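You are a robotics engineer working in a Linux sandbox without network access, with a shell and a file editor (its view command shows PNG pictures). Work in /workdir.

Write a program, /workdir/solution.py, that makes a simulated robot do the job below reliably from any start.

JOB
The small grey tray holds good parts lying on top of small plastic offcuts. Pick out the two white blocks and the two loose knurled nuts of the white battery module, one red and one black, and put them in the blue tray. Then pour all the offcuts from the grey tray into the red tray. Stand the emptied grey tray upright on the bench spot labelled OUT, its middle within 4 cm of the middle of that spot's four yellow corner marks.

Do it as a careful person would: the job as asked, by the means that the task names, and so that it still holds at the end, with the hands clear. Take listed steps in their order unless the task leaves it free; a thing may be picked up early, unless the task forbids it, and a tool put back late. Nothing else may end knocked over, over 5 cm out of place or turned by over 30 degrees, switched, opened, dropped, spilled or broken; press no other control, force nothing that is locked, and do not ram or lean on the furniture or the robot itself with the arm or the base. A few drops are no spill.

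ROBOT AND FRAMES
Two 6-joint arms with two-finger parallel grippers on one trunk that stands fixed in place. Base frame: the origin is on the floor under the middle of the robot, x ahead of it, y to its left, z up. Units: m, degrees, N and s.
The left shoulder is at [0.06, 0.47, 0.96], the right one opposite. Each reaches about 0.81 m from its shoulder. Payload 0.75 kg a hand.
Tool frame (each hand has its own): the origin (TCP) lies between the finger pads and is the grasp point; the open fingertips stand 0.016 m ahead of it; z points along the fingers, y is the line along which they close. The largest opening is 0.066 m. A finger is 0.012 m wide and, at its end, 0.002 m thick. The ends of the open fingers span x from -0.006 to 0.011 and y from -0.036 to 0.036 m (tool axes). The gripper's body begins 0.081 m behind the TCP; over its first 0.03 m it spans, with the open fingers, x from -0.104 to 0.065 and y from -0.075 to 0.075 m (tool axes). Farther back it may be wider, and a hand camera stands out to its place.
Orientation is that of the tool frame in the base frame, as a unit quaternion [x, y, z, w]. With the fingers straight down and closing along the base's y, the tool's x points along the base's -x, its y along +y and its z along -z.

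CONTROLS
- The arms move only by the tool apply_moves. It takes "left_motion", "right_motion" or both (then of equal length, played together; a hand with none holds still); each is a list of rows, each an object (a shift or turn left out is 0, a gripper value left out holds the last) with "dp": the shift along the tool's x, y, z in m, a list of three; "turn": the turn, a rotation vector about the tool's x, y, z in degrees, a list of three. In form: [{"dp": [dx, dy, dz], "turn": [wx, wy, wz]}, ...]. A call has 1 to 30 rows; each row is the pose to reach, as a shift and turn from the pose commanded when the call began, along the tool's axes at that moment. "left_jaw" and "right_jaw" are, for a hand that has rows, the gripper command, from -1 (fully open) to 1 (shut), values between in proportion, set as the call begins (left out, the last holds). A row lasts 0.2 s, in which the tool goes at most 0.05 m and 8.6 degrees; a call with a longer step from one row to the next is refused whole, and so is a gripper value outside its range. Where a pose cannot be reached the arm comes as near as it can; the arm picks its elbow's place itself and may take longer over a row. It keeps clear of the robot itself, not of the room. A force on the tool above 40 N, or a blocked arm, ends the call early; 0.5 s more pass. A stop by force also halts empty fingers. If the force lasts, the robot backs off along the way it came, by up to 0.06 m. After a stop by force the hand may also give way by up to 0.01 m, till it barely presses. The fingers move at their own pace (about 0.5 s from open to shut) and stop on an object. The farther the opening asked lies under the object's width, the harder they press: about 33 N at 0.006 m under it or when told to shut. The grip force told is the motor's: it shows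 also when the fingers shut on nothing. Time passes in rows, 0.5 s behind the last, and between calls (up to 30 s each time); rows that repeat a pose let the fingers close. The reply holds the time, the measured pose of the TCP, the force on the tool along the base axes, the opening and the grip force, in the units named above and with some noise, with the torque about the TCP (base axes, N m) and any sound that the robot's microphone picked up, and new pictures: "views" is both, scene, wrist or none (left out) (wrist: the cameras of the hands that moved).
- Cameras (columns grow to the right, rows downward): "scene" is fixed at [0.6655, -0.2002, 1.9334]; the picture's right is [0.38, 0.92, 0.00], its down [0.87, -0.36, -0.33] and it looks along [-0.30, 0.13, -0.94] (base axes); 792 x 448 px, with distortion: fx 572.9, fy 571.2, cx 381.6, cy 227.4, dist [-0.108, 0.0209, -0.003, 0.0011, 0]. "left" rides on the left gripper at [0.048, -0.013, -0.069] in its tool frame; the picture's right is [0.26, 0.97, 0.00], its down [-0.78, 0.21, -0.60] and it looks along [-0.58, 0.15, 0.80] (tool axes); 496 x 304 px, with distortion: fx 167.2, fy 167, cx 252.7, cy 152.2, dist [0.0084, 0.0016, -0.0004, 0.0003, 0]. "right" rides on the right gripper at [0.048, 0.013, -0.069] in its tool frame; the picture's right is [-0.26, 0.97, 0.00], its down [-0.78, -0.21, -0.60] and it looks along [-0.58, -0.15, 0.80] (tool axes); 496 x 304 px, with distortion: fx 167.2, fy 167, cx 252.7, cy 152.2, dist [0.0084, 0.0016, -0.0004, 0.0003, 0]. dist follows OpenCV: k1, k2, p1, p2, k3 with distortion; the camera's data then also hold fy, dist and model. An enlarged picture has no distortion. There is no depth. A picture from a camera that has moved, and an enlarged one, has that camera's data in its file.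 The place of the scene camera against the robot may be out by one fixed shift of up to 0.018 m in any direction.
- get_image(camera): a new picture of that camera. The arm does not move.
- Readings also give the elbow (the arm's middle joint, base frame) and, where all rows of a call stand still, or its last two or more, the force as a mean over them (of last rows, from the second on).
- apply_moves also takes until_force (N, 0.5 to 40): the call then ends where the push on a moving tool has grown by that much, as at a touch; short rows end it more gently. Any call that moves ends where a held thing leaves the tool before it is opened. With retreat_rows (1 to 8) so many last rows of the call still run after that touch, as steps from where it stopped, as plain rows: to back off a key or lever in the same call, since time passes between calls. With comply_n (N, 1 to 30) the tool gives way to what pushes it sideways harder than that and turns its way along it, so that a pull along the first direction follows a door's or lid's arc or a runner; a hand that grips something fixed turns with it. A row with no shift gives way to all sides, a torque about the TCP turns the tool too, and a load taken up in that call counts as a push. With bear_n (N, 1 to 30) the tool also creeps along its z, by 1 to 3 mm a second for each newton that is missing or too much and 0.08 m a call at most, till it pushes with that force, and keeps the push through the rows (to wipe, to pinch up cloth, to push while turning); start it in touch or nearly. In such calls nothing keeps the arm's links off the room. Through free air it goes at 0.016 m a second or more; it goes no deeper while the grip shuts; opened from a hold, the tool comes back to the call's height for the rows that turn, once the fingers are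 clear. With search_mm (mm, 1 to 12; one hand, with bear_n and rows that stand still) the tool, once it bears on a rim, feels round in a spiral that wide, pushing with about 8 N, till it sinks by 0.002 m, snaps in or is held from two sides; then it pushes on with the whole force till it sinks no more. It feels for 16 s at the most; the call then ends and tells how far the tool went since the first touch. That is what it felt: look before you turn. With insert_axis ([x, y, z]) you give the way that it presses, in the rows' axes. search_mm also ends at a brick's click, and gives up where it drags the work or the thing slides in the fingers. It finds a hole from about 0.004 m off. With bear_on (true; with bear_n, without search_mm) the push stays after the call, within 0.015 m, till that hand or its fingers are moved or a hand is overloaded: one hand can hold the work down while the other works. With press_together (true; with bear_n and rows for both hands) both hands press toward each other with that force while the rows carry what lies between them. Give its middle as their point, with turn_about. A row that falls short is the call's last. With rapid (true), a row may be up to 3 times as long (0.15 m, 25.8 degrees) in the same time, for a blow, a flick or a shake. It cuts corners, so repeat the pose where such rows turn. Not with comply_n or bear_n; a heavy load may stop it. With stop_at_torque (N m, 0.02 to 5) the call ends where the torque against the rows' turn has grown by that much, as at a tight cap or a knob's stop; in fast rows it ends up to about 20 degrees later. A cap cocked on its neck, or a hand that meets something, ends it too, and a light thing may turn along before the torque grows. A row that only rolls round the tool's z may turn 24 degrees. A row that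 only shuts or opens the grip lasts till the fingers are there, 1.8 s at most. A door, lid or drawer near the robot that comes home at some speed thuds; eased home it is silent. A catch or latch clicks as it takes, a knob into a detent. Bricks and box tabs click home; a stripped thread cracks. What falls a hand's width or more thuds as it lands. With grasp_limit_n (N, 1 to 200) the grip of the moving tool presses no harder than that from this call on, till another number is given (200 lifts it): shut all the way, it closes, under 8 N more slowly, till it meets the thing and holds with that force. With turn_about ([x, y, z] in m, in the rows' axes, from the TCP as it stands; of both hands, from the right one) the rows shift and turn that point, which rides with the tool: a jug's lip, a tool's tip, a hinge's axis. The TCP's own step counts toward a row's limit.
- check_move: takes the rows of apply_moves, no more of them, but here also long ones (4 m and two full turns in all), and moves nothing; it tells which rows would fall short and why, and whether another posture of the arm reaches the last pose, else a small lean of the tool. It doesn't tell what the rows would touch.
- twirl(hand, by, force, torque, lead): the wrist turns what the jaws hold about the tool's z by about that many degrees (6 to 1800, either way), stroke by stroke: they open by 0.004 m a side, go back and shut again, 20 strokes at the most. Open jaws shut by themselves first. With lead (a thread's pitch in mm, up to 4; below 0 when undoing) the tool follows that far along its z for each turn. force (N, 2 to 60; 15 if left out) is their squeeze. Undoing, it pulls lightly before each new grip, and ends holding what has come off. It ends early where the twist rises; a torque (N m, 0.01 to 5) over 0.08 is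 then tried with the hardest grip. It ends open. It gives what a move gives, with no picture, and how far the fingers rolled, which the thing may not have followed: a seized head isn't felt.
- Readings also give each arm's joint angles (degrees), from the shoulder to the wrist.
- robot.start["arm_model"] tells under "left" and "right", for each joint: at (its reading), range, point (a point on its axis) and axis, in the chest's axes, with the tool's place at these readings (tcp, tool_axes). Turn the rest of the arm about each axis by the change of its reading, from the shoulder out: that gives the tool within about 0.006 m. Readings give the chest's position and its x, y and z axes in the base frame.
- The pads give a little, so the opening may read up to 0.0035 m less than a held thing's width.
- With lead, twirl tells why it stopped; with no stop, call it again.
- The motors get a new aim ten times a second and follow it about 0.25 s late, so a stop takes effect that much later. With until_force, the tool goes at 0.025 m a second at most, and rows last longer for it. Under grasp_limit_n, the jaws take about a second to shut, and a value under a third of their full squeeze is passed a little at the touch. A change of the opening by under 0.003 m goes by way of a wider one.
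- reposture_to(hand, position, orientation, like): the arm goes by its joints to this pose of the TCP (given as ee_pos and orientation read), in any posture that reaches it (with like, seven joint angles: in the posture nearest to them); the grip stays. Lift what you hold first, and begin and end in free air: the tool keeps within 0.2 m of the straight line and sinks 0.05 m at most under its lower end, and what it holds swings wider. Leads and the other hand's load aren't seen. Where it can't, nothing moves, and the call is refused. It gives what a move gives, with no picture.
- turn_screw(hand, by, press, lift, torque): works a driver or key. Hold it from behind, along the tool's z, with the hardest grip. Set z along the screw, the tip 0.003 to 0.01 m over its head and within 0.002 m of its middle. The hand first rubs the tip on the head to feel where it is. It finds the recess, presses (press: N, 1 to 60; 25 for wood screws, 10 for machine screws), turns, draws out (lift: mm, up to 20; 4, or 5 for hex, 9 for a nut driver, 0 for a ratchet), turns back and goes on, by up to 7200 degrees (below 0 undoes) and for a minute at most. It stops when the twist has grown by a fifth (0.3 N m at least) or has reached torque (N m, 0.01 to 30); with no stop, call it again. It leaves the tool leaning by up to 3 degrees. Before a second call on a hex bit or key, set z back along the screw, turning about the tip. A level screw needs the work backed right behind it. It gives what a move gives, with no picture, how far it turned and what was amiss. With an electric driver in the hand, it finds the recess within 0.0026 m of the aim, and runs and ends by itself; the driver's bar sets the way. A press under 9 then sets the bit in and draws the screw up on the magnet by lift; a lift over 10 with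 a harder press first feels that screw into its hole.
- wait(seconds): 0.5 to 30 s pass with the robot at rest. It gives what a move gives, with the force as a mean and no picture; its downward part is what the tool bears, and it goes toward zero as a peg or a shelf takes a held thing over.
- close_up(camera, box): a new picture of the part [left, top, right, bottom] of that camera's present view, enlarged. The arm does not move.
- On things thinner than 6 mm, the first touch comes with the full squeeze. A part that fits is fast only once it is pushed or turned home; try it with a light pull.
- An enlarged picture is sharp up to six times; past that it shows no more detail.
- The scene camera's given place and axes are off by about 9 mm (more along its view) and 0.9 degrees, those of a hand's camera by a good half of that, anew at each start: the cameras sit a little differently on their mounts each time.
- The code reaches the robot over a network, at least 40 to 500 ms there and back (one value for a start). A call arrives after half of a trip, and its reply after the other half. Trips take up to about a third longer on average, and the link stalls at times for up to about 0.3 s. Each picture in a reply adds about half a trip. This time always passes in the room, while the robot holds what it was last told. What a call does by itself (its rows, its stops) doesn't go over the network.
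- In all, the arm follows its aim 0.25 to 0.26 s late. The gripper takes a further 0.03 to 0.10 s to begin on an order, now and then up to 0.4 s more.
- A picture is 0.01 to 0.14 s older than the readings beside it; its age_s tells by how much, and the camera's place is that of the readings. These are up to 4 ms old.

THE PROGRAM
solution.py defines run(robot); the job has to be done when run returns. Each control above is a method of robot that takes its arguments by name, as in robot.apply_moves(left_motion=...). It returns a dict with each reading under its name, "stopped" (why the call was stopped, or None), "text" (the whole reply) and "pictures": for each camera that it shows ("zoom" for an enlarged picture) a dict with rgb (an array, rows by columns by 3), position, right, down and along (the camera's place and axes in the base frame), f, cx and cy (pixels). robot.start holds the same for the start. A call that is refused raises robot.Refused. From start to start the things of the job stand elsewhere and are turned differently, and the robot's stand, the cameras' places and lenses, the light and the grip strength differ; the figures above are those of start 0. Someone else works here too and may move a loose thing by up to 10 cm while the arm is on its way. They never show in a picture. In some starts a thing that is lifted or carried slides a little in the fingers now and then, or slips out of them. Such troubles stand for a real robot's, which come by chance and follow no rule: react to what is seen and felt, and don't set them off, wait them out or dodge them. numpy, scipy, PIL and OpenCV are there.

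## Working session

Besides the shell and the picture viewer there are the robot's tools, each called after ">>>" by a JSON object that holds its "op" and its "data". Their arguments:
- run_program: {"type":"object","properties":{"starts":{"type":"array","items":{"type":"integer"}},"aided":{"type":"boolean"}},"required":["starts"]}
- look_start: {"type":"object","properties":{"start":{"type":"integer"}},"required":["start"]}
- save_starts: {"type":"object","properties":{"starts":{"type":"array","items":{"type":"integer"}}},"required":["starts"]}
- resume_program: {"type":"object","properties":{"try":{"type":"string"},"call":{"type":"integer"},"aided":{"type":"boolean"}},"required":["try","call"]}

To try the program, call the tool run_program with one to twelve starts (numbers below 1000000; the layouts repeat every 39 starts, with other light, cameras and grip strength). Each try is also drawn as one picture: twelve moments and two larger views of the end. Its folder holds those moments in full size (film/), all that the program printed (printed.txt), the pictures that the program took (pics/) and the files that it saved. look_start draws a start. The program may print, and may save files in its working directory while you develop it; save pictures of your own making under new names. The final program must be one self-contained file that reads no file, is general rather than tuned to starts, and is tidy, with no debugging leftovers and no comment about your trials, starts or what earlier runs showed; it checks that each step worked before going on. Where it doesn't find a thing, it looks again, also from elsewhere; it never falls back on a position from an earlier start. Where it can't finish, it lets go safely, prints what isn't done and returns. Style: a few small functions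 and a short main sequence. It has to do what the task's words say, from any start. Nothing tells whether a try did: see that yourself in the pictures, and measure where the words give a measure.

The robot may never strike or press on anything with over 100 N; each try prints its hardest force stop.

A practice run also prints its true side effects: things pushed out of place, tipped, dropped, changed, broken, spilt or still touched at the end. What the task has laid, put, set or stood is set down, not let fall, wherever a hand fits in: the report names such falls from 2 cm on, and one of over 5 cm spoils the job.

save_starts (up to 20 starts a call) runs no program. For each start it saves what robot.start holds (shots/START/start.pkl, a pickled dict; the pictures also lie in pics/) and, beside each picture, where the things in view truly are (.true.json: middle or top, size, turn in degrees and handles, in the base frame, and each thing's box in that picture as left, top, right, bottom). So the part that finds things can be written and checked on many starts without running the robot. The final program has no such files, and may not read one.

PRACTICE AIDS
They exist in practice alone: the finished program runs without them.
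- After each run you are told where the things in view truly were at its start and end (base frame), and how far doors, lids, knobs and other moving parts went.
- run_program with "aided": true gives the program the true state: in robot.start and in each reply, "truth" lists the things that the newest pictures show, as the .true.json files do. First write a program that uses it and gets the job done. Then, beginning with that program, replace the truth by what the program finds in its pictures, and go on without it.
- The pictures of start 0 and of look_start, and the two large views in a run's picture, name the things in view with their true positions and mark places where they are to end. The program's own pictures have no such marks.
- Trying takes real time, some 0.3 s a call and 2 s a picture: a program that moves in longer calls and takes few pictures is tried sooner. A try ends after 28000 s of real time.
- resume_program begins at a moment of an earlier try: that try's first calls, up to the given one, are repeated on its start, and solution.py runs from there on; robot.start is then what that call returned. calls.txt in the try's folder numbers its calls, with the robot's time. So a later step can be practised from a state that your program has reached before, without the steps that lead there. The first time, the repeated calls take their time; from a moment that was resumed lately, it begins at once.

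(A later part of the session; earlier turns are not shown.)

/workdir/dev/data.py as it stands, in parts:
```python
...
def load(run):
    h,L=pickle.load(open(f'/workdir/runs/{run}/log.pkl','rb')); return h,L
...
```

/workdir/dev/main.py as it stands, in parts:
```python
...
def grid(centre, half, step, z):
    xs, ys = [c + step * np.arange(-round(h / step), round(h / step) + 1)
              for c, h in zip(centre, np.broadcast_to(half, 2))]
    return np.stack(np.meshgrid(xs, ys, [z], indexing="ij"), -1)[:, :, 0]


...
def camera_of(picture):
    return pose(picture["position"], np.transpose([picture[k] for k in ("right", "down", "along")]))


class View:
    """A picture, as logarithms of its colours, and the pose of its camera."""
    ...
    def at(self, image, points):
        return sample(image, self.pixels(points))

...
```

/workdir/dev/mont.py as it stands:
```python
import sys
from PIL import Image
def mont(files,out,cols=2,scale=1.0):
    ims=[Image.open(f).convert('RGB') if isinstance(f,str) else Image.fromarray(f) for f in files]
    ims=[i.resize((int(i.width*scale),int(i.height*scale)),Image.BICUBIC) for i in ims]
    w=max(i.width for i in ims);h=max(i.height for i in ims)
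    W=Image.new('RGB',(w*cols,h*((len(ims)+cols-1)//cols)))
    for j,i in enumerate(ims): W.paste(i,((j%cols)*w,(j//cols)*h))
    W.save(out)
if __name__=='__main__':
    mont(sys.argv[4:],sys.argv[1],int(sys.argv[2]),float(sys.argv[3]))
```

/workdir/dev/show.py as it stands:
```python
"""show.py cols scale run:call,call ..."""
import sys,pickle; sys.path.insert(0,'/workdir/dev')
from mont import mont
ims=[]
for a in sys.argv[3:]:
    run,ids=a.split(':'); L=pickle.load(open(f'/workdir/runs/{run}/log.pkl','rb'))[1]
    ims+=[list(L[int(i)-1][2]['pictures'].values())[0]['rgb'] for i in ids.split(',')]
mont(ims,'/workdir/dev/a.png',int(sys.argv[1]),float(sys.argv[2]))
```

>>> {"op": "run_program", "data": {"starts": [2,29,38,39,48,25]}}

```text
start 2: the program ran to its end; ended at 432 s after 213 calls; force stops 0; side effects: module was pushed out of place; picture: runs/014_start2/film.png
truly, at the start (base frame, m): spacer block middle [0.42, 0.066, 0.9], turned 90.0 degrees; busbar tray top [0.426, -0.153, 0.884], turned -45.0 degrees; spacer block middle [0.42, 0.135, 0.898], turned 89.0 degrees; knurled terminal nut middle [0.436, 0.098, 0.894], turned 89.0 degrees; knurled terminal nut middle [0.404, 0.099, 0.894], turned 92.0 degrees; scrap tray middle [0.42, 0.1, 0.9], turned 90.0 degrees; reject tray middle [0.419, 0.333, 0.9], turned 82.0 degrees; plastic offcut middle [0.435, 0.075, 0.887], turned 90.0 degrees; plastic offcut middle [0.435, 0.12, 0.887], turned 110.0 degrees; plastic offcut middle [0.405, 0.075, 0.887], turned 130.0 degrees; plastic offcut middle [0.405, 0.12, 0.887], turned 150.0 degrees; outfeed spot top [0.64, 0.13, 0.88], turned 90.0 degrees; sponge middle [0.6, -0.375, 0.896]; busbar tray middle [0.426, -0.153, 0.89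], turned -45.0 degrees; knurled terminal nut middle [0.604, 0.4, 0.946], turned -87.0 degrees
truly, at the end (base frame, m): spacer block middle [0.438, -0.126, 0.894], turned 116.0 degrees; busbar tray top [0.426, -0.153, 0.884], turned -45.0 degrees; spacer block middle [0.391, -0.125, 0.893], turned 116.0 degrees; knurled terminal nut middle [0.347, -0.118, 0.891], turned 30.0 degrees; knurled terminal nut middle [0.405, -0.076, 0.891], turned 40.0 degrees; scrap tray middle [0.632, 0.138, 0.9], turned 81.0 degrees; reject tray middle [0.412, 0.336, 0.9], turned 85.0 degrees; plastic offcut middle [0.439, 0.237, 0.891], turned -145.0 degrees; plastic offcut middle [0.391, 0.328, 0.887], turned -120.0 degrees; plastic offcut middle [0.371, 0.239, 0.887], turned 86.0 degrees; plastic offcut middle [0.352, 0.389, 0.887], turned 14.0 degrees; outfeed spot top [0.64, 0.13, 0.88], turned 90.0 degrees; knurled terminal nut middle [0.584, 0.608, 0.946], turned -103.0 degrees; knurled terminal nut middle [0.552, 0.471, 0.946], turned -103.0 degrees; battery module middle [0.568, 0.539, 0.913], turned -103.0 degrees
truly, parts that move: test button slides from 0 (shut) to 3 (open) mm: -0 at the start, -0 to -0 on the way, -0 at the end; probe switch turns from 0 (shut) to 90 (open) degrees: 0 at the start, 0 to 0 on the way, 0 at the end; emergency stop button slides from 0 (shut) to 8 (open) mm: 0 at the start, 0 to 0 on the way, 0 at the end; test range dial turns from 0 (shut) to 90 (open) degrees: 0 at the start, 0 to 0 on the way, 0 at the end; tester power switch turns from 0 (shut) to 90 (open) degrees: 90 at the start, 90 to 90 on the way, 90 at the end; reset button slides from 0 (shut) to 3 (open) mm: -0 at the start, -0 to -0 on the way, -0 at the end; right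 clamp arm turns from 0 (shut) to 85 (open) degrees: 0 at the start, 0 to 0 on the way, 0 at the end
Not done: the grey tray is not seen empty on the spot
calls 213 clock 431.6

start 29: the program ran to its end; ended at 359 s after 211 calls; force stops 0; side effects: spacer tipped; picture: runs/014_start29/film.png
truly, at the start (base frame, m): spacer block middle [0.47, 0.116, 0.9], turned 90.0 degrees; busbar tray top [0.547, -0.138, 0.884], turned -90.0 degrees; spacer block middle [0.47, 0.185, 0.898], turned 89.0 degrees; knurled terminal nut middle [0.486, 0.148, 0.894], turned 89.0 degrees; knurled terminal nut middle [0.454, 0.149, 0.894], turned 92.0 degrees; scrap tray middle [0.47, 0.15, 0.9], turned 90.0 degrees; reject tray middle [0.478, 0.387, 0.9], turned -79.0 degrees; plastic offcut middle [0.485, 0.125, 0.887], turned 90.0 degrees; plastic offcut middle [0.485, 0.17, 0.887], turned 110.0 degrees; plastic offcut middle [0.455, 0.125, 0.887], turned 130.0 degrees; plastic offcut middle [0.455, 0.17, 0.887], turned 150.0 degrees; outfeed spot top [0.69, 0.18, 0.88], turned 90.0 degrees
truly, at the end (base frame, m): spacer block middle [0.55, -0.097, 0.894], turned 132.0 degrees; busbar tray top [0.547, -0.138, 0.884], turned -90.0 degrees; spacer block middle [0.577, -0.063, 0.904], turned -98.0 degrees; knurled terminal nut middle [0.508, -0.092, 0.891], turned 52.0 degrees; knurled terminal nut middle [0.512, -0.064, 0.891], turned 35.0 degrees; scrap tray middle [0.697, 0.177, 0.9], turned 50.0 degrees; reject tray middle [0.478, 0.387, 0.9], turned -79.0 degrees; plastic offcut middle [0.484, 0.313, 0.887], turned -109.0 degrees; plastic offcut middle [0.489, 0.401, 0.887], turned -28.0 degrees; plastic offcut middle [0.457, 0.344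, 0.887], turned -158.0 degrees; plastic offcut middle [0.465, 0.322, 0.887], turned -23.0 degrees; outfeed spot top [0.69, 0.18, 0.88], turned 90.0 degrees
truly, parts that move: test button slides from 0 (shut) to 3 (open) mm: -0 at the start, -0 to -0 on the way, -0 at the end; probe switch turns from 0 (shut) to 90 (open) degrees: 0 at the start, 0 to 0 on the way, 0 at the end; right clamp arm turns from 0 (shut) to 85 (open) degrees: 0 at the start, 0 to 0 on the way, 0 at the end; test range dial turns from 0 (shut) to 90 (open) degrees: 0 at the start, 0 to 0 on the way, 0 at the end; right clamp handle turns from 0 (shut) to 60 (open) degrees: -0 at the start, -0 to -0 on the way, -0 at the end
Not done: the grey tray is not seen empty on the spot
calls 211 clock 358.5

start 38: the program ran to its end; ended at 458 s after 229 calls; force stops 0; side effects: none; picture: runs/014_start38/film.png
truly, at the start (base frame, m): spacer block middle [0.37, -0.084, 0.9], turned 90.0 degrees; busbar tray top [0.356, -0.221, 0.884], turned -169.0 degrees; spacer block middle [0.37, -0.015, 0.898], turned 89.0 degrees; knurled terminal nut middle [0.386, -0.052, 0.894], turned 89.0 degrees; knurled terminal nut middle [0.354, -0.051, 0.894], turned 92.0 degrees; scrap tray middle [0.37, -0.05, 0.9], turned 90.0 degrees; reject tray middle [0.338, 0.144, 0.9], turned 175.0 degrees; plastic offcut middle [0.385, -0.075, 0.887], turned 90.0 degrees; plastic offcut middle [0.385, -0.03, 0.887], turned 110.0 degrees; plastic offcut middle [0.355, -0.075, 0.887], turned 130.0 degrees; plastic offcut middle [0.355, -0.03, 0.887], turned 150.0 degrees; outfeed spot top [0.59, -0.02, 0.88], turned 90.0 degrees; busbar tray middle [0.356, -0.221, 0.89], turned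 -169.0 degrees; knurled terminal nut middle [0.546, 0.39, 0.946], turned -87.0 degrees; battery module middle [0.55, 0.32, 0.913], turned -87.0 degrees; knurled terminal nut middle [0.554, 0.25, 0.946], turned -87.0 degrees
truly, at the end (base frame, m): spacer block middle [0.415, -0.172, 0.894], turned 42.0 degrees; busbar tray top [0.356, -0.221, 0.884], turned -169.0 degrees; spacer block middle [0.378, -0.187, 0.893], turned 42.0 degrees; knurled terminal nut middle [0.33, -0.19, 0.891], turned 140.0 degrees; knurled terminal nut middle [0.288, -0.2, 0.891], turned 135.0 degrees; scrap tray middle [0.579, -0.025, 0.9], turned 70.0 degrees; reject tray middle [0.34, 0.128, 0.9], turned 171.0 degrees; plastic offcut middle [0.402, 0.08, 0.887], turned -82.0 degrees; plastic offcut middle [0.387, 0.141, 0.887], turned 4.0 degrees; plastic offcut middle [0.358, 0.131, 0.887], turned 68.0 degrees; plastic offcut middle [0.378, 0.124, 0.887], turned 9.0 degrees; outfeed spot top [0.59, -0.02, 0.88], turned 90.0 degrees; sponge middle [0.55, -0.525, 0.896]; knurled terminal nut middle [0.546, 0.39, 0.946], turned -87.0 degrees
truly, parts that move: test button slides from 0 (shut) to 3 (open) mm: -0 at the start, -0 to -0 on the way, -0 at the end; probe switch turns from 0 (shut) to 90 (open) degrees: 0 at the start, 0 to 0 on the way, 0 at the end; right clamp arm turns from 0 (shut) to 85 (open) degrees: 0 at the start, 0 to 0 on the way, 0 at the end; test range dial turns from 0 (shut) to 90 (open) degrees: 0 at the start, 0 to 0 on the way, 0 at the end; reset button slides from 0 (shut) to 3 (open) mm: -0 at the start, -0 to -0 on the way, -0 at the end; emergency stop button slides from 0 (shut) to 8 (open) mm: 0 at the start, 0 to 0 on the way, 0 at the end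; right clamp handle turns from 0 (shut) to 60 (open) degrees: -0 at the start, -0 to -0 on the way, -0 at the end
Setback: a move was stopped: stopped in row 1 (right hand): the held thing left the tool; the commanded pose is now the measured one
Not done: the grey tray is not seen empty on the spot
calls 229 clock 457.9

start 39: the program ran to its end; ended at 361 s after 211 calls; force stops 0; side effects: none; picture: runs/014_start39/film.png
truly, at the start (base frame, m): spacer block middle [0.47, 0.116, 0.9], turned 90.0 degrees; busbar tray top [0.444, -0.067, 0.884], turned 48.0 degrees; spacer block middle [0.47, 0.185, 0.898], turned 89.0 degrees; knurled terminal nut middle [0.486, 0.148, 0.894], turned 89.0 degrees; knurled terminal nut middle [0.454, 0.149, 0.894], turned 92.0 degrees; scrap tray middle [0.47, 0.15, 0.9], turned 90.0 degrees; reject tray middle [0.446, 0.347, 0.9], turned -175.0 degrees; plastic offcut middle [0.485, 0.17, 0.887], turned 110.0 degrees; outfeed spot top [0.69, 0.18, 0.88], turned 90.0 degrees; knurled terminal nut middle [0.654, 0.45, 0.946], turned -87.0 degrees
truly, at the end (base frame, m): spacer block middle [0.491, -0.019, 0.894], turned 133.0 degrees; busbar tray top [0.444, -0.067, 0.884], turned 48.0 degrees; spacer block middle [0.428, -0.051, 0.893], turned 124.0 degrees; knurled terminal nut middle [0.39, -0.081, 0.891], turned 38.0 degrees; knurled terminal nut middle [0.464, 0.021, 0.891], turned 50.0 degrees; scrap tray middle [0.691, 0.176, 0.9], turned 81.0 degrees; reject tray middle [0.446, 0.347, 0.9], turned -175.0 degrees; plastic offcut middle [0.499, 0.415, 0.891], turned -111.0 degrees; plastic offcut middle [0.454, 0.401, 0.887], turned 173.0 degrees; plastic offcut middle [0.433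, 0.278, 0.887], turned 9.0 degrees; plastic offcut middle [0.448, 0.377, 0.887], turned 66.0 degrees; outfeed spot top [0.69, 0.18, 0.88], turned 90.0 degrees
truly, parts that move: test button slides from 0 (shut) to 3 (open) mm: -0 at the start, -0 to -0 on the way, -0 at the end; probe switch turns from 0 (shut) to 90 (open) degrees: 0 at the start, 0 to 0 on the way, 0 at the end; emergency stop button slides from 0 (shut) to 8 (open) mm: 0 at the start, 0 to 0 on the way, 0 at the end; reset button slides from 0 (shut) to 3 (open) mm: -0 at the start, -0 to -0 on the way, -0 at the end; right clamp arm turns from 0 (shut) to 85 (open) degrees: 0 at the start, 0 to 0 on the way, 0 at the end; test range dial turns from 0 (shut) to 90 (open) degrees: 0 at the start, 0 to 0 on the way, 0 at the end
Not done: the grey tray is not seen empty on the spot
calls 211 clock 361.1

start 48: the program ran to its end; ended at 373 s after 196 calls; force stops 0; side effects: none; picture: runs/014_start48/film.png
truly, at the start (base frame, m): spacer block middle [0.42, 0.066, 0.9], turned 90.0 degrees; busbar tray top [0.408, -0.198, 0.884], turned -71.0 degrees; spacer block middle [0.42, 0.135, 0.898], turned 89.0 degrees; knurled terminal nut middle [0.436, 0.098, 0.894], turned 89.0 degrees; knurled terminal nut middle [0.404, 0.099, 0.894], turned 92.0 degrees; scrap tray middle [0.42, 0.1, 0.9], turned 90.0 degrees; reject tray middle [0.434, 0.368, 0.9], turned 99.0 degrees; plastic offcut middle [0.435, 0.075, 0.887], turned 90.0 degrees; plastic offcut middle [0.435, 0.12, 0.887], turned 110.0 degrees; plastic offcut middle [0.405, 0.075, 0.887], turned 130.0 degrees; plastic offcut middle [0.405, 0.12, 0.887], turned 150.0 degrees; outfeed spot top [0.64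, 0.13, 0.88], turned 90.0 degrees; busbar tray middle [0.408, -0.198, 0.89], turned -71.0 degrees; sponge middle [0.6, -0.375, 0.896]; knurled terminal nut middle [0.604, 0.4, 0.946], turned -87.0 degrees
truly, at the end (base frame, m): spacer block middle [0.416, -0.173, 0.894], turned 117.0 degrees; busbar tray top [0.408, -0.199, 0.884], turned -71.0 degrees; spacer block middle [0.418, -0.112, 0.893], turned 121.0 degrees; knurled terminal nut middle [0.369, -0.171, 0.891], turned 37.0 degrees; knurled terminal nut middle [0.368, -0.135, 0.891], turned 26.0 degrees; scrap tray middle [0.634, 0.11, 0.9], turned 90.0 degrees; reject tray middle [0.434, 0.368, 0.9], turned 99.0 degrees; plastic offcut middle [0.427, 0.367, 0.887], turned -170.0 degrees; plastic offcut middle [0.452, 0.306, 0.887], turned -172.0 degrees; plastic offcut middle [0.394, 0.406, 0.887], turned -9.0 degrees; plastic offcut middle [0.38, 0.313, 0.887], turned 2.0 degrees; outfeed spot top [0.64, 0.13, 0.88], turned 90.0 degrees; knurled terminal nut middle [0.596, 0.54, 0.946], turned -87.0 degrees
truly, parts that move: test button slides from 0 (shut) to 3 (open) mm: -0 at the start, -0 to -0 on the way, -0 at the end; probe switch turns from 0 (shut) to 90 (open) degrees: 0 at the start, 0 to 0 on the way, 0 at the end; test range dial turns from 0 (shut) to 90 (open) degrees: 0 at the start, 0 to 0 on the way, 0 at the end; tester power switch turns from 0 (shut) to 90 (open) degrees: 90 at the start, 90 to 90 on the way, 90 at the end; emergency stop button slides from 0 (shut) to 8 (open) mm: 0 at the start, 0 to 0 on the way, 0 at the end; right clamp arm turns from 0 (shut) to 85 (open) degrees: 0 at the start, 0 to 0 on the way, 0 at the end
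Setback: something is in the way of the fingers
Not done: the grey tray is not seen empty on the spot
calls 196 clock 372.4

start 25: the program ran to its end; ended at 370 s after 212 calls; force stops 0; side effects: none; picture: runs/014_start25/film.png
truly, at the start (base frame, m): spacer block middle [0.42, 0.066, 0.9], turned 90.0 degrees; busbar tray top [0.421, -0.207, 0.884], turned 168.0 degrees; spacer block middle [0.42, 0.135, 0.898], turned 89.0 degrees; knurled terminal nut middle [0.436, 0.098, 0.894], turned 89.0 degrees; knurled terminal nut middle [0.404, 0.099, 0.894], turned 92.0 degrees; scrap tray middle [0.42, 0.1, 0.9], turned 90.0 degrees; reject tray middle [0.402, 0.375, 0.9], turned 120.0 degrees; plastic offcut middle [0.435, 0.075, 0.887], turned 90.0 degrees; plastic offcut middle [0.435, 0.12, 0.887], turned 110.0 degrees; plastic offcut middle [0.405, 0.075, 0.887], turned 130.0 degrees; plastic offcut middle [0.405, 0.12, 0.887], turned 150.0 degrees; outfeed spot top [0.64, 0.13, 0.88], turned 90.0 degrees; busbar tray middle [0.421, -0.207, 0.89], turned 168.0 degrees; sponge middle [0.6, -0.375, 0.896]; knurled terminal nut middle [0.604, 0.4, 0.946], turned -87.0 degrees
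truly, at the end (base frame, m): spacer block middle [0.399, -0.203, 0.894], turned 116.0 degrees; busbar tray top [0.421, -0.207, 0.884], turned 168.0 degrees; spacer block middle [0.441, -0.179, 0.893], turned 122.0 degrees; knurled terminal nut middle [0.356, -0.185, 0.891], turned 30.0 degrees; knurled terminal nut middle [0.36, -0.162, 0.891], turned 32.0 degrees; scrap tray middle [0.634, 0.133, 0.9], turned 91.0 degrees; reject tray middle [0.402, 0.375, 0.9], turned 120.0 degrees; plastic offcut middle [0.41, 0.37, 0.887], turned 44.0 degrees; plastic offcut middle [0.373, 0.301, 0.891], turned 33.0 degrees; plastic offcut middle [0.38, 0.377, 0.887], turned -60.0 degrees; plastic offcut middle [0.412, 0.337, 0.887], turned 127.0 degrees; outfeed spot top [0.64, 0.13, 0.88], turned 90.0 degrees; knurled terminal nut middle [0.596, 0.54, 0.946], turned -87.0 degrees
truly, parts that move: test button slides from 0 (shut) to 3 (open) mm: -0 at the start, -0 to -0 on the way, -0 at the end; probe switch turns from 0 (shut) to 90 (open) degrees: 0 at the start, 0 to 0 on the way, 0 at the end; emergency stop button slides from 0 (shut) to 8 (open) mm: 0 at the start, 0 to 0 on the way, 0 at the end; test range dial turns from 0 (shut) to 90 (open) degrees: 0 at the start, 0 to 0 on the way, 0 at the end; tester power switch turns from 0 (shut) to 90 (open) degrees: 90 at the start, 90 to 90 on the way, 90 at the end; reset button slides from 0 (shut) to 3 (open) mm: -0 at the start, -0 to -0 on the way, -0 at the end; right clamp arm turns from 0 (shut) to 85 (open) degrees: 0 at the start, 0 to 0 on the way, 0 at the end
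Not done: the grey tray is not seen empty on the spot
calls 212 clock 370.0
```

```bash
cd /workdir && for n in 2 29 38 39 48 25; do echo "== $n"; grep -E "offcut|TROUBLE" runs/014_start$n/log.txt | cut -c1-150 | head -4; done; echo; grep -n -B7 -A12 "held thing" runs/014_start38/log.txt | cut -c1-130 | head -40
```

```text
== 2
#95 162s find_parts offcut[405.9  72.6]-59 offcut[432.2  74.5]84 offcut[444.5 144.3]90 offcut[433.4 115.6]-68 offcut[394.2 117.2]63 
#115 207s find_parts offcut[661.6 181.2]0 offcut[650.8  81.9]0 
#135 252s find_parts offcut[648.3  74.9]-11 offcut[669.3 172. ]0 
#155 296s find_parts offcut[668.4 176.2]-8 offcut[650.7  78.1]-9 
== 29
#91 123s find_parts offcut[451.7 103. ]-84 offcut[481.5 122.5]82 offcut[492.5 194.1]-90 offcut[441.1 175.7]86 offcut[480.3 166.6]-63 
#111 162s find_parts offcut[719.3 220.6]0 offcut[713.6 121.1]0 
#131 201s find_parts offcut[682.1 120.3]-43 
#152 240s find_parts offcut[724.3 211.8]-9 offcut[706.7 114.4]-10 
== 38
#44 play TROUBLE a move was stopped: stopped in row 1 (right hand): the held thing left the tool; the commanded pose is now the measured one
#44 move TROUBLE a move was stopped: stopped in row 1 (right hand): the held thing left the tool; the commanded pose is now the measured one
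#111 186s find_parts offcut[381.2 -75.7]-90 offcut[351.6 -84.1]-18 offcut[344.1 -12.4]88 offcut[388.8  -1.5]90 offcut[384.7 -33. ]-72 
#131 232s find_parts offcut[615.3   5.7]-22 offcut[583.1 -88.4]-18 
== 39
#93 124s find_parts offcut[477.6 132. ]85 offcut[445.  127.1]-63 offcut[491.1 200.6]0 offcut[440.8 181.5]72 offcut[478.6 171.2]-72 
#113 166s find_parts offcut[667.3 122.5]0 offcut[735.  194.7]-18 
#133 205s find_parts offcut[719.  216.3]0 offcut[697.9 119.2]-11 
#153 244s find_parts offcut[716.5 216.8]-11 offcut[696.5 119.4]-9 
== 48
#91 144s find_parts offcut[430.5  78.7]-90 offcut[402.2  73.8]-45 offcut[429.8 118.9]-72 offcut[444.  148.9]-90 offcut[392.8 127.4]72 
#111 190s find_parts offcut[645.9  56.1]0 offcut[657.  154.4]-90 
#131 233s find_parts offcut[658.9 156.5]-90 offcut[648.4  58.1]0 
#151 276s find_parts offcut[648.2  60. ]0 offcut[658.1 158.8]0 
== 25
#94 131s find_parts offcut[408.3  69. ]-56 offcut[439.8  73.9]-90 offcut[448.4 141.9]-90 offcut[439.5 115.4]-68 
#114 173s find_parts offcut[666.4 170.1]-90 offcut[656.9  71.9]0 
#134 212s find_parts offcut[667.9 169.7]-90 offcut[657.9  71.5]0 
#154 252s find_parts offcut[657.8  73.6]0 offcut[666.1 172.2]90 

48-#38 67s find_parts block[365.9 -22. ]84 
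49-#39 69s move [365.9 -18.7 919.5] h90 t0 err [-0.7 -0.4 -1.9] [-0.2  0.2 -0.3] F[2 3 6] w33.8 
50-#40 71s move [365.9 -18.7 912.5] h90 t0 err [0.3 0.6 0.1] [0.1 0.3 0.2] F[2 3 5] w33.8 
51-#41 72s grip 0.0 -> 25.2 [366.  -18.  911.7] h90 t0 
52-#42 74s move [366.  -18.  960.7] h90 t0 err [-0.1  0.3 -1.7] [-0.1 -0.1 -0. ] F[-12 -19  -6] w0.0 
53-#42 74s plan_drop [ 361.4 -180.4  908.9] h44 t0 
54-#44 76s jump [365.5 -17.9 974.6] h90 t0 err [-0.1 -0.2  0.8] [ 0.1 -0.2  0.1] F[-16 -26  -9] 
55:#44 play TROUBLE a move was stopped: stopped in row 1 (right hand): the held thing left the tool; the commanded pose is now the
56:#44 move TROUBLE a move was stopped: stopped in row 1 (right hand): the held thing left the tool; the commanded pose is now the
57-#45 78s grip 11.0 -> 11.1 [365.4 -18.1 975.3] h90 t0 
58-#46 79s move [365.4 -18.1 980.3] h90 t0 err [0.2 0.2 0.3] [ 0.  -0.2  0.1] F[-17 -24  -8] w11.1 
59-#46 79s let_go  
60-#48 86s move [ 327.5 -202.5 1100.8] h-48 t0 err [-2.1 -0.5  1.6] [-0.2  0.  -0.4] F[10 12  4] w66.0 
61-#49 86s fit_tray blue[ 348.3 -222.3]8 off [-0.5 -0.8  1.3  1.5 -0.2 -0.5] 
62-#50 86s fit_tray blue[ 349.6 -221.2]8 off [-0.5 -0.8  1.3  1.5 -0.4 -0.5] 
63-#50 86s find_parts block[ 410.2 -175.2]40 
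64-#51 92s move [368.  -41.4 980. ] h31 t0 err [ 0.9 -0.3  1.4] [-0.1 -0.1  0.1] F[-16 -22  -7] w66.0 
65-#52 92s fit_tray grey[365.6 -52. ]87 off [-0.5 -1.   1.4  1.6 -0.2 -0.5] 
66-#53 92s fit_tray grey[364.8 -52.9]87 off [-0.5 -1.   1.4  1.5 -0.1 -0.5] 
67-#53 92s find_parts block[365.4 -21.2]-90 
68-#53 92s find_parts red nut[380.5 -56.2]0 
```

```bash
cd /workdir && python dev/show.py 4 0.6 014_start2:115 014_start29:111 014_start38:131 014_start39:113 014_start48:111 014_start25:114 014_start29:91 014_start48:91; sed -n '/^#96 /,/^#130 /p' runs/014_start2/log.txt | grep -v -E "fit_tray|find_parts" | cut -c1-125
```

```text
#96 169s move [424.7 156.6 951.7] h-0 t36 err [-0.9 -0.3  2.2] [ 0.4 -0.1 -0.5] F[ 10 -15  -1] w17.7 
#98 171s move [427.4 158.3 923. ] h0 t36 err [-0.8  0.9  0.2] [-0.1 -0.1  0.2] F[ 1 -2  6] w17.7 
#99 172s move [427.4 158.3 916. ] h0 t36 err [ 0.3  0.6 -2.4] [0.1 0.  0.1] F[ 0 -3  5] w17.7 
#100 174s grip 0.0 -> 1.9 [428.  159.4 913. ] h0 t36 
#101 178s move [415.9 329.5 971. ] h0 t36 err [-0.5  1.3  6.8] [ 0.4 -0.9 -0.3] F[11 -9  0] w1.9 
#102 178s has_moved False red[418.8 323.3]81 
#104 186s move [ 387.5  212.5 1078.4] h-27 t116 err [1.4 2.1 0.2] [ 0.3  0.2 -0.3] F[-5 10  5] w1.9 
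#105 188s move [ 387.5  212.5 1078.4] h-27 t116 err [-0.9 -2.7  0.1] [ 0.   0.1 -0.1] F[-4  9  5] w1.9 
#107 195s move [415.9 329.5 971. ] h0 t36 err [-2.5  2.8  1.1] [-0.2  0.1  0.5] F[-10   6  -3] w1.9 
#108 199s move [641.7 193.5 943. ] h0 t36 err [-2.1 -0.5 -3.2] [-0.2  0.4  0.2] F[-19  13  -2] w1.9 
#109 200s move [641.7 193.5 920. ] h0 t36 err [ 0.6 -1.9  4.9] [ 0.4 -0.4 -0.1] F[ 3 -4 10] w1.9 
#110 201s move [641.7 193.5 913. ] h0 t36 err [ 2.7 -0.3  7.3] [ 0.4 -1.2 -0.7] F[ 6 -5 14] w1.9 
#111 203s grip 12.9 -> 12.9 [642.8 196.4 906.2] h0 t36 
#112 204s move [642.8 196.4 961.7] h0 t36 err [ 0.5 -1.3  0.2] [0.3 0.  0.1] F[ 1  0 -8] w12.9 
#112 204s let_go  
#113 207s move [605.  154.9 971.6] h-7 t25 err [ 1.  -1.  -2.3] [-0.3 -0.2  0.2] F[-24  15  -6] w66.0 
#115 207s plan_pinch [643.4 192.7 916. ] h-0 t50 
#116 212s move [643.4 192.7 950.5] h-0 t50 err [-1.1  1.7 -1.1] [-0.2  0.3 -0.5] F[ 20 -13  -3] w17.9 
#118 214s move [642.7 194.1 923. ] h1 t50 err [ 0.1 -0.2 -0.3] [0.2 0.2 0.2] F[ 2 -2  5] w17.9 
#119 215s move [642.7 194.1 916. ] h1 t50 err [ 0.3 -2.  -1.2] [-0.1 -0.   0.3] F[-1  2  4] w17.9 
#120 217s grip 0.0 -> 1.9 [642.9 192.1 914.6] h1 t50 
#121 221s move [400.5 326.  972.6] h15 t50 err [-1.4  0.6  5.3] [ 0.7 -0.4 -0.8] F[10 -8 -4] w1.9 
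#122 221s has_moved False red[418.8 323.3]81 
#124 230s move [ 414.5  216.5 1053.6] h-14 t102 err [ 1.1 -0.1  0.6] [-0.  -0.  -0.3] F[-5 11  3] w1.9 
#125 232s move [ 414.5  216.5 1053.6] h-14 t102 err [-0.1 -1.7  0.9] [ 0.4 -0.   0. ] F[-4  9  2] w1.9 
#127 240s move [400.5 326.  972.6] h15 t50 err [-0.9  1.6 -0.2] [-0.2  0.2  0.1] F[-2  0  4] w1.9 
#128 243s move [650.9 188.8 944.6] h-10 t50 err [-3.6  3.5 -6. ] [-0.4  0.9  0.3] F[-14  10   0] w1.9 
#129 244s move [650.9 188.8 921.6] h-10 t50 err [2.4 0.9 7.1] [-0.3 -0.8  0.1] F[-7  5  9] w1.9 
#130 246s move [650.9 188.8 914.6] h-10 t50 err [ 3.2 -0.8  5.5] [ 0.5 -0.9 -0.2] F[-4  3  8] w2.0 
```

View /workdir/dev/a.png

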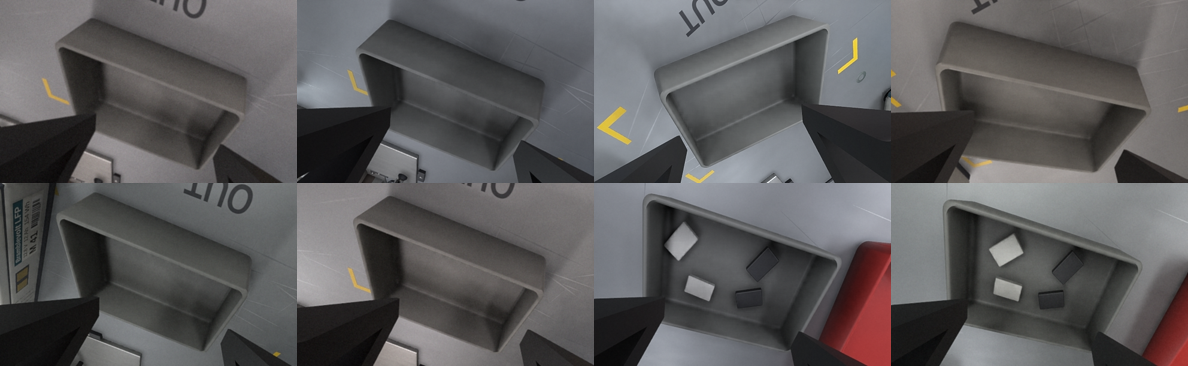

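View /workdir/runs/014_start2/film.png

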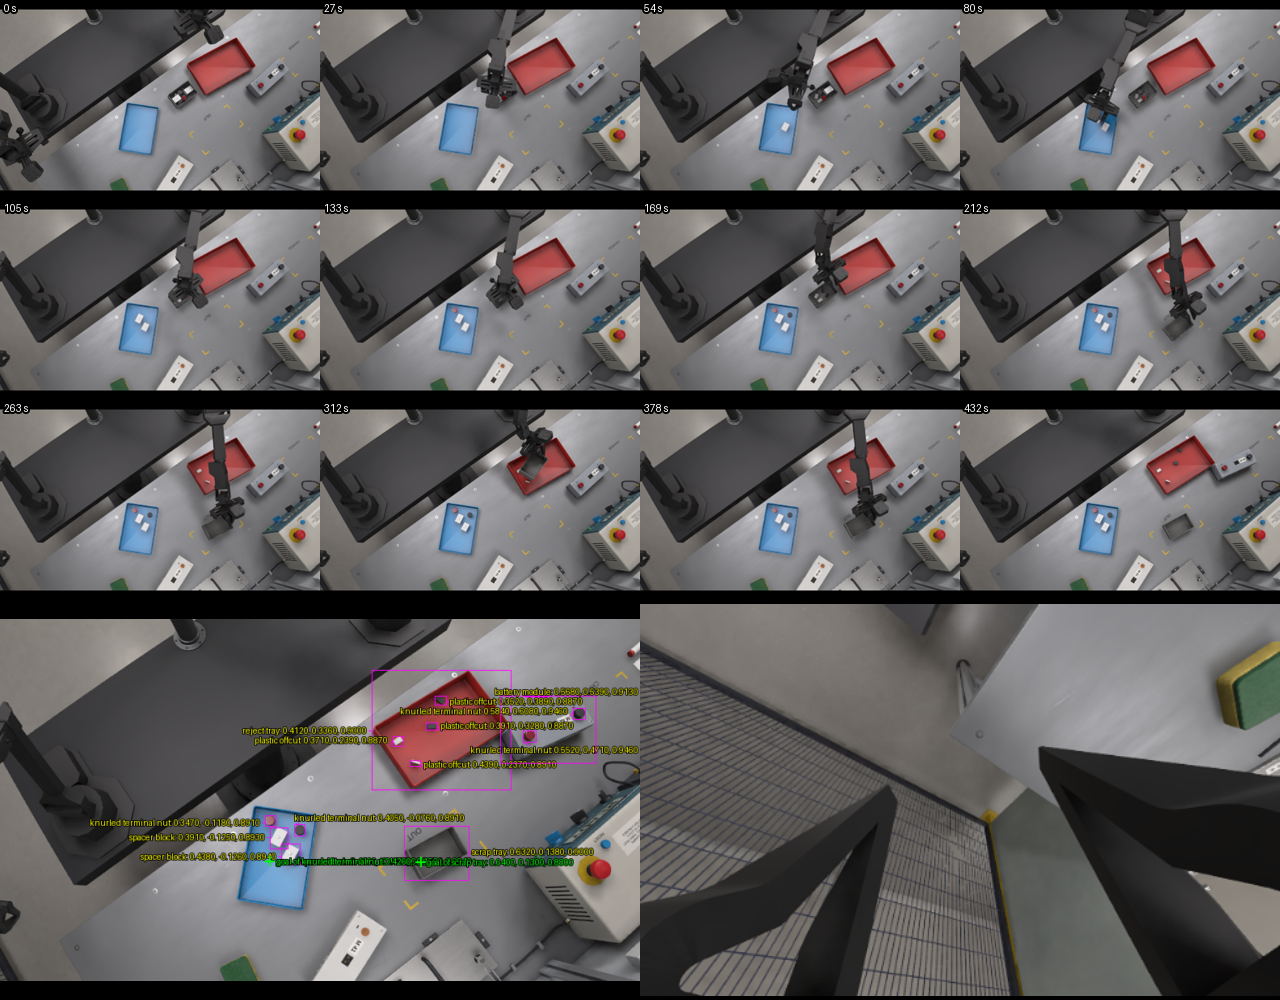

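```bash
cd /workdir && tail -4 runs/014_start2/log.txt | cut -c1-130; echo 29; grep -E "plan_grasp|plan_drop|grip " runs/014_start29/log.txt | head -8 | cut -c1-100; echo 48; grep -B6 -A5 "TROUBLE" runs/014_start48/log.txt | cut -c1-125; echo 38; grep -E "red\[" runs/014_start38/log.txt | cut -c1-70 | tr '\n' ';'; sed -n '/^#111 .*plan_pinch/,/^#129 /p' runs/014_start38/log.txt | grep -v -E "fit_tray|find_parts" | cut -c1-125
```

```text
#211 428s grip 12.9 -> 12.8 [651.4 188.9 912. ] h-10 t50 
#212 429s move [651.4 188.9 960.6] h-10 t50 err [-0.8 -1.6 -3.1] [0.1 0.4 0.2] F[ 2  1 -8] w12.9 
#212 429s let_go  
#213 432s jump [ 250.  620. 1150.] h38 t0 err [-3.9 -4.9  1.9] [-0.  -0.6  0.3] F[ 2  1 -6] 
29
#15 20s plan_grasp [466.2 110.7 912.5] h-90 t0 o34 
#21 30s grip 0.0 -> 25.0 [467.2 110.9 911.2] h-90 t0 
#22 31s plan_drop [539.7 -90.8 916.3] h-49 t50 
#27 38s grip 36.0 -> 35.9 [537.8 -93.3 916.1] h-50 t50 
#34 46s plan_grasp [465.  177.8 912.5] h-90 t0 o34 
#39 55s grip 0.0 -> 25.0 [465.1 177.5 912. ] h-90 t0 
#40 56s plan_drop [571.5 -61.1 917.3] h-46 t50 
#45 64s grip 35.8 -> 35.7 [573.5 -62.  922.9] h-46 t50 
48
#191 362s fit_tray grey[638.4 112.8]89 off [-0.   0.2 -0.6  1.   0.5  4.9] 
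#191 362s find_parts offcut[650.1  60.4]0 offcut[660.6 159.2]0 
#191 362s plan_pinch [644.2 171.2 916. ] h-1 t50 
#192 367s move [644.2 171.2 950.5] h-1 t50 err [ -0.1   4.1 -11.8] [-0.6  0.8  0.1] F[11 -7  3] w18.4 
#193 367s fit_tray grey[637.5 111.9]89 off [-0.   0.2 -0.5  0.9  0.4  4.8] 
#194 368s move [643.3 170.3 923. ] h-1 t50 err [ 1.4 -0.9  8.8] [ 0.3 -0.8 -0.2] F[ 3 -3  6] w18.4 
#194 lower TROUBLE something is in the way of the fingers
#195 370s move [644.7 169.4 960.5] h-1 t51 err [-1.7 -1.9 -2.4] [-0.   0.7  0.2] F[ 5 -3 -6] w18.4 
#195 370s let_go  
#196 372s jump [ 250.  620. 1150.] h38 t0 err [-2.7 -2.4  7.9] [ 0.  -1.7 -0.1] F[10  6  9] 
38
#3 5s discover blue[ 354. -240.]10 red[342. 120.]175 grey[372. -68.]85;#108 181s fit_tray red[336.2 143. ]172 off [-0.4 -1.   1.1  1.1 -0.3 -;#118 202s has_moved False red[336.2 143. ]172 ;#138 247s has_moved False red[336.2 143. ]172 ;#158 292s has_moved False red[336.2 143. ]172 ;#178 336s has_moved False red[336.2 143. ]172 ;#198 382s has_moved False red[336.2 143. ]172 ;#218 428s has_moved False red[336.2 143. ]172 ;#111 186s plan_pinch [ 369.3 -106.9  916. ] h-3 t50 cpu 2.4
#112 193s move [ 369.3 -106.9  950.5] h-3 t50 err [-1.  -2.  -2.3] [0.3 0.8 0.3] F[ 7 16 -3] w17.9 
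#114 196s move [ 372.7 -110.9  923. ] h-6 t50 err [ 0.3  0.6 -0.6] [-0.4 -0.5 -0.4] F[-1  2  7] w17.9 
#115 197s move [ 372.7 -110.9  916. ] h-6 t50 err [-0.9 -0.8 -0.7] [0.2 0.4 0.1] F[-1 -2  5] w17.9 
#116 198s grip 0.0 -> 2.0 [ 371.9 -112.   914.4] h-6 t50 
#117 202s move [424.8  86.8 972.4] h31 t50 err [-0.1 -2.6 -4.5] [ 0.3  0.4 -0.2] F[-10 -19   0] w2.0 
#118 202s has_moved False red[336.2 143. ]172 
#120 210s move [ 351.   176.8 1091.7] h61 t102 err [-1.3  0.4 -1.1] [-0.1  0.   0.2] F[ -4 -25   1] w2.0 
#121 213s move [ 351.   176.8 1091.7] h61 t102 err [ 1.5  0.7 -0.4] [-0.1 -0.1  0.2] F[ -4 -24   1] w2.0 
#123 220s move [424.8  86.8 972.4] h31 t50 err [-0.5 -1.2 -1.5] [ 0.2  0.2 -0.2] F[ -9 -21  -3] w2.0 
#124 223s move [561.6 -87.6 944.4] h-20 t50 err [ 0.4  0.  -0.9] [-0.   0.1 -0.1] F[-18 -22  -2] w2.0 
#125 225s move [561.6 -87.6 921.4] h-20 t50 err [ 0.4 -1.3 -0.3] [0.5 0.2 0.3] F[2 4 6] w2.0 
#126 226s move [561.6 -87.6 914.4] h-20 t50 err [ 1.9 -1.3  3.2] [-0.1 -0.5  0.1] F[6 7 9] w2.0 
#127 228s grip 13.0 -> 12.9 [563.  -89.2 914.3] h-20 t50 
#128 229s move [563.  -89.2 960.5] h-20 t50 err [-1.1  1.2 -5.4] [ 0.2  0.6 -0.3] F[ 2  0 -7] w12.9 
#128 229s let_go  
#129 232s move [549.9 -59.5 971.2] h-5 t25 err [-0.9  2.5  2.6] [-0.3 -0.1 -0.4] F[5 5 5] w66.0 
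```

```bash
cd /workdir && python - <<'E'
import sys,pickle; sys.path.insert(0,'dev')
from main import *; from mont import mont
st,L=pickle.load(open('runs/014_start38/log.pkl','rb'))
ims=[]
for i in (3,118,138,158,178,198,218):
    p=L[i-1][2]['pictures']['scene']; v=View(p,camera_of(p)); pl=grid((.35,.1),(.2,.16),.002,.92); ims.append(v.at(p['rgb'].astype('f4'),pl).astype('u1')[::-1,::-1].copy())
    cv2.line(ims[-1],(0,100),(160,100),(0,255,0)); cv2.line(ims[-1],(107,0),(107,200),(0,255,0))
mont(ims,'dev/a.png',7,1)
E
grep -E "move|grip " runs/014_start38/log.txt | awk '{split($1,a,"#"); if (a[2]>=132 && a[2]<=150) print}' | cut -c1-110
```

```text
#132 238s move [564.  -90.9 950.5] h-19 t50 err [-0.3 -0.4 -2.3] [ 0.2  0.5 -0.3] F[ -9 -12   1] w17.7 
#134 240s move [565.6 -91.4 923. ] h-19 t50 err [-1.3 -0.2  3.2] [-0.1 -0.1  0.1] F[2 3 5] w17.7 
#135 242s move [565.6 -91.4 916. ] h-19 t50 err [-0.5  0.9 -0.8] [-0.2 -0.1 -0.1] F[2 3 6] w17.7 
#136 243s grip 0.0 -> 2.0 [565.4 -90.7 914.8] h-19 t50 
#137 247s move [423.5  88.1 973. ] h31 t50 err [1.5 0.1 0.6] [0.1 0.  0.2] F[-10 -21  -1] w2.0 
#138 247s has_moved False red[336.2 143. ]172 
#140 255s move [ 351.7  175.3 1089.4] h61 t102 err [ 0.1  0.3 -2.8] [ 0.2 -0.2  0.1] F[ -5 -24   1] w2.0 
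#141 258s move [ 351.7  175.3 1089.4] h61 t102 err [1.  1.1 1.5] [-0.1 -0.1 -0. ] F[ -4 -25   2] w2.0 
#143 265s move [423.5  88.1 973. ] h31 t50 err [-1.2 -2.1 -0.2] [ 0.4  0.1 -0. ] F[ -9 -20  -2] w2.0 
#144 268s move [562.5 -85.9 944.8] h-20 t50 err [-0.5  1.  -0.9] [-0.1  0.1 -0.3] F[-16 -22  -2] w2.0 
#145 269s move [562.5 -85.9 921.8] h-20 t50 err [-0.4 -0.8 -1.3] [0.3 0.2 0.2] F[2 4 5] w2.0 
#146 270s move [562.5 -85.9 914.8] h-20 t50 err [ 0.1 -0.9  0.2] [ 0.2 -0.1 -0.2] F[ -8 -10   4] w2.0 
#147 272s grip 13.0 -> 12.9 [563.  -86.9 913.3] h-20 t50 
#148 274s move [563.  -86.9 960.5] h-20 t50 err [-1.1  0.3 -6. ] [ 0.5  0.6 -0.2] F[ 2  2 -7] w12.9 
#149 277s move [548.1 -59.2 971.2] h-5 t25 err [-0.1  0.6  2.1] [-0.3 -0.3 -0.4] F[-21 -17  -7] w66.0 
```

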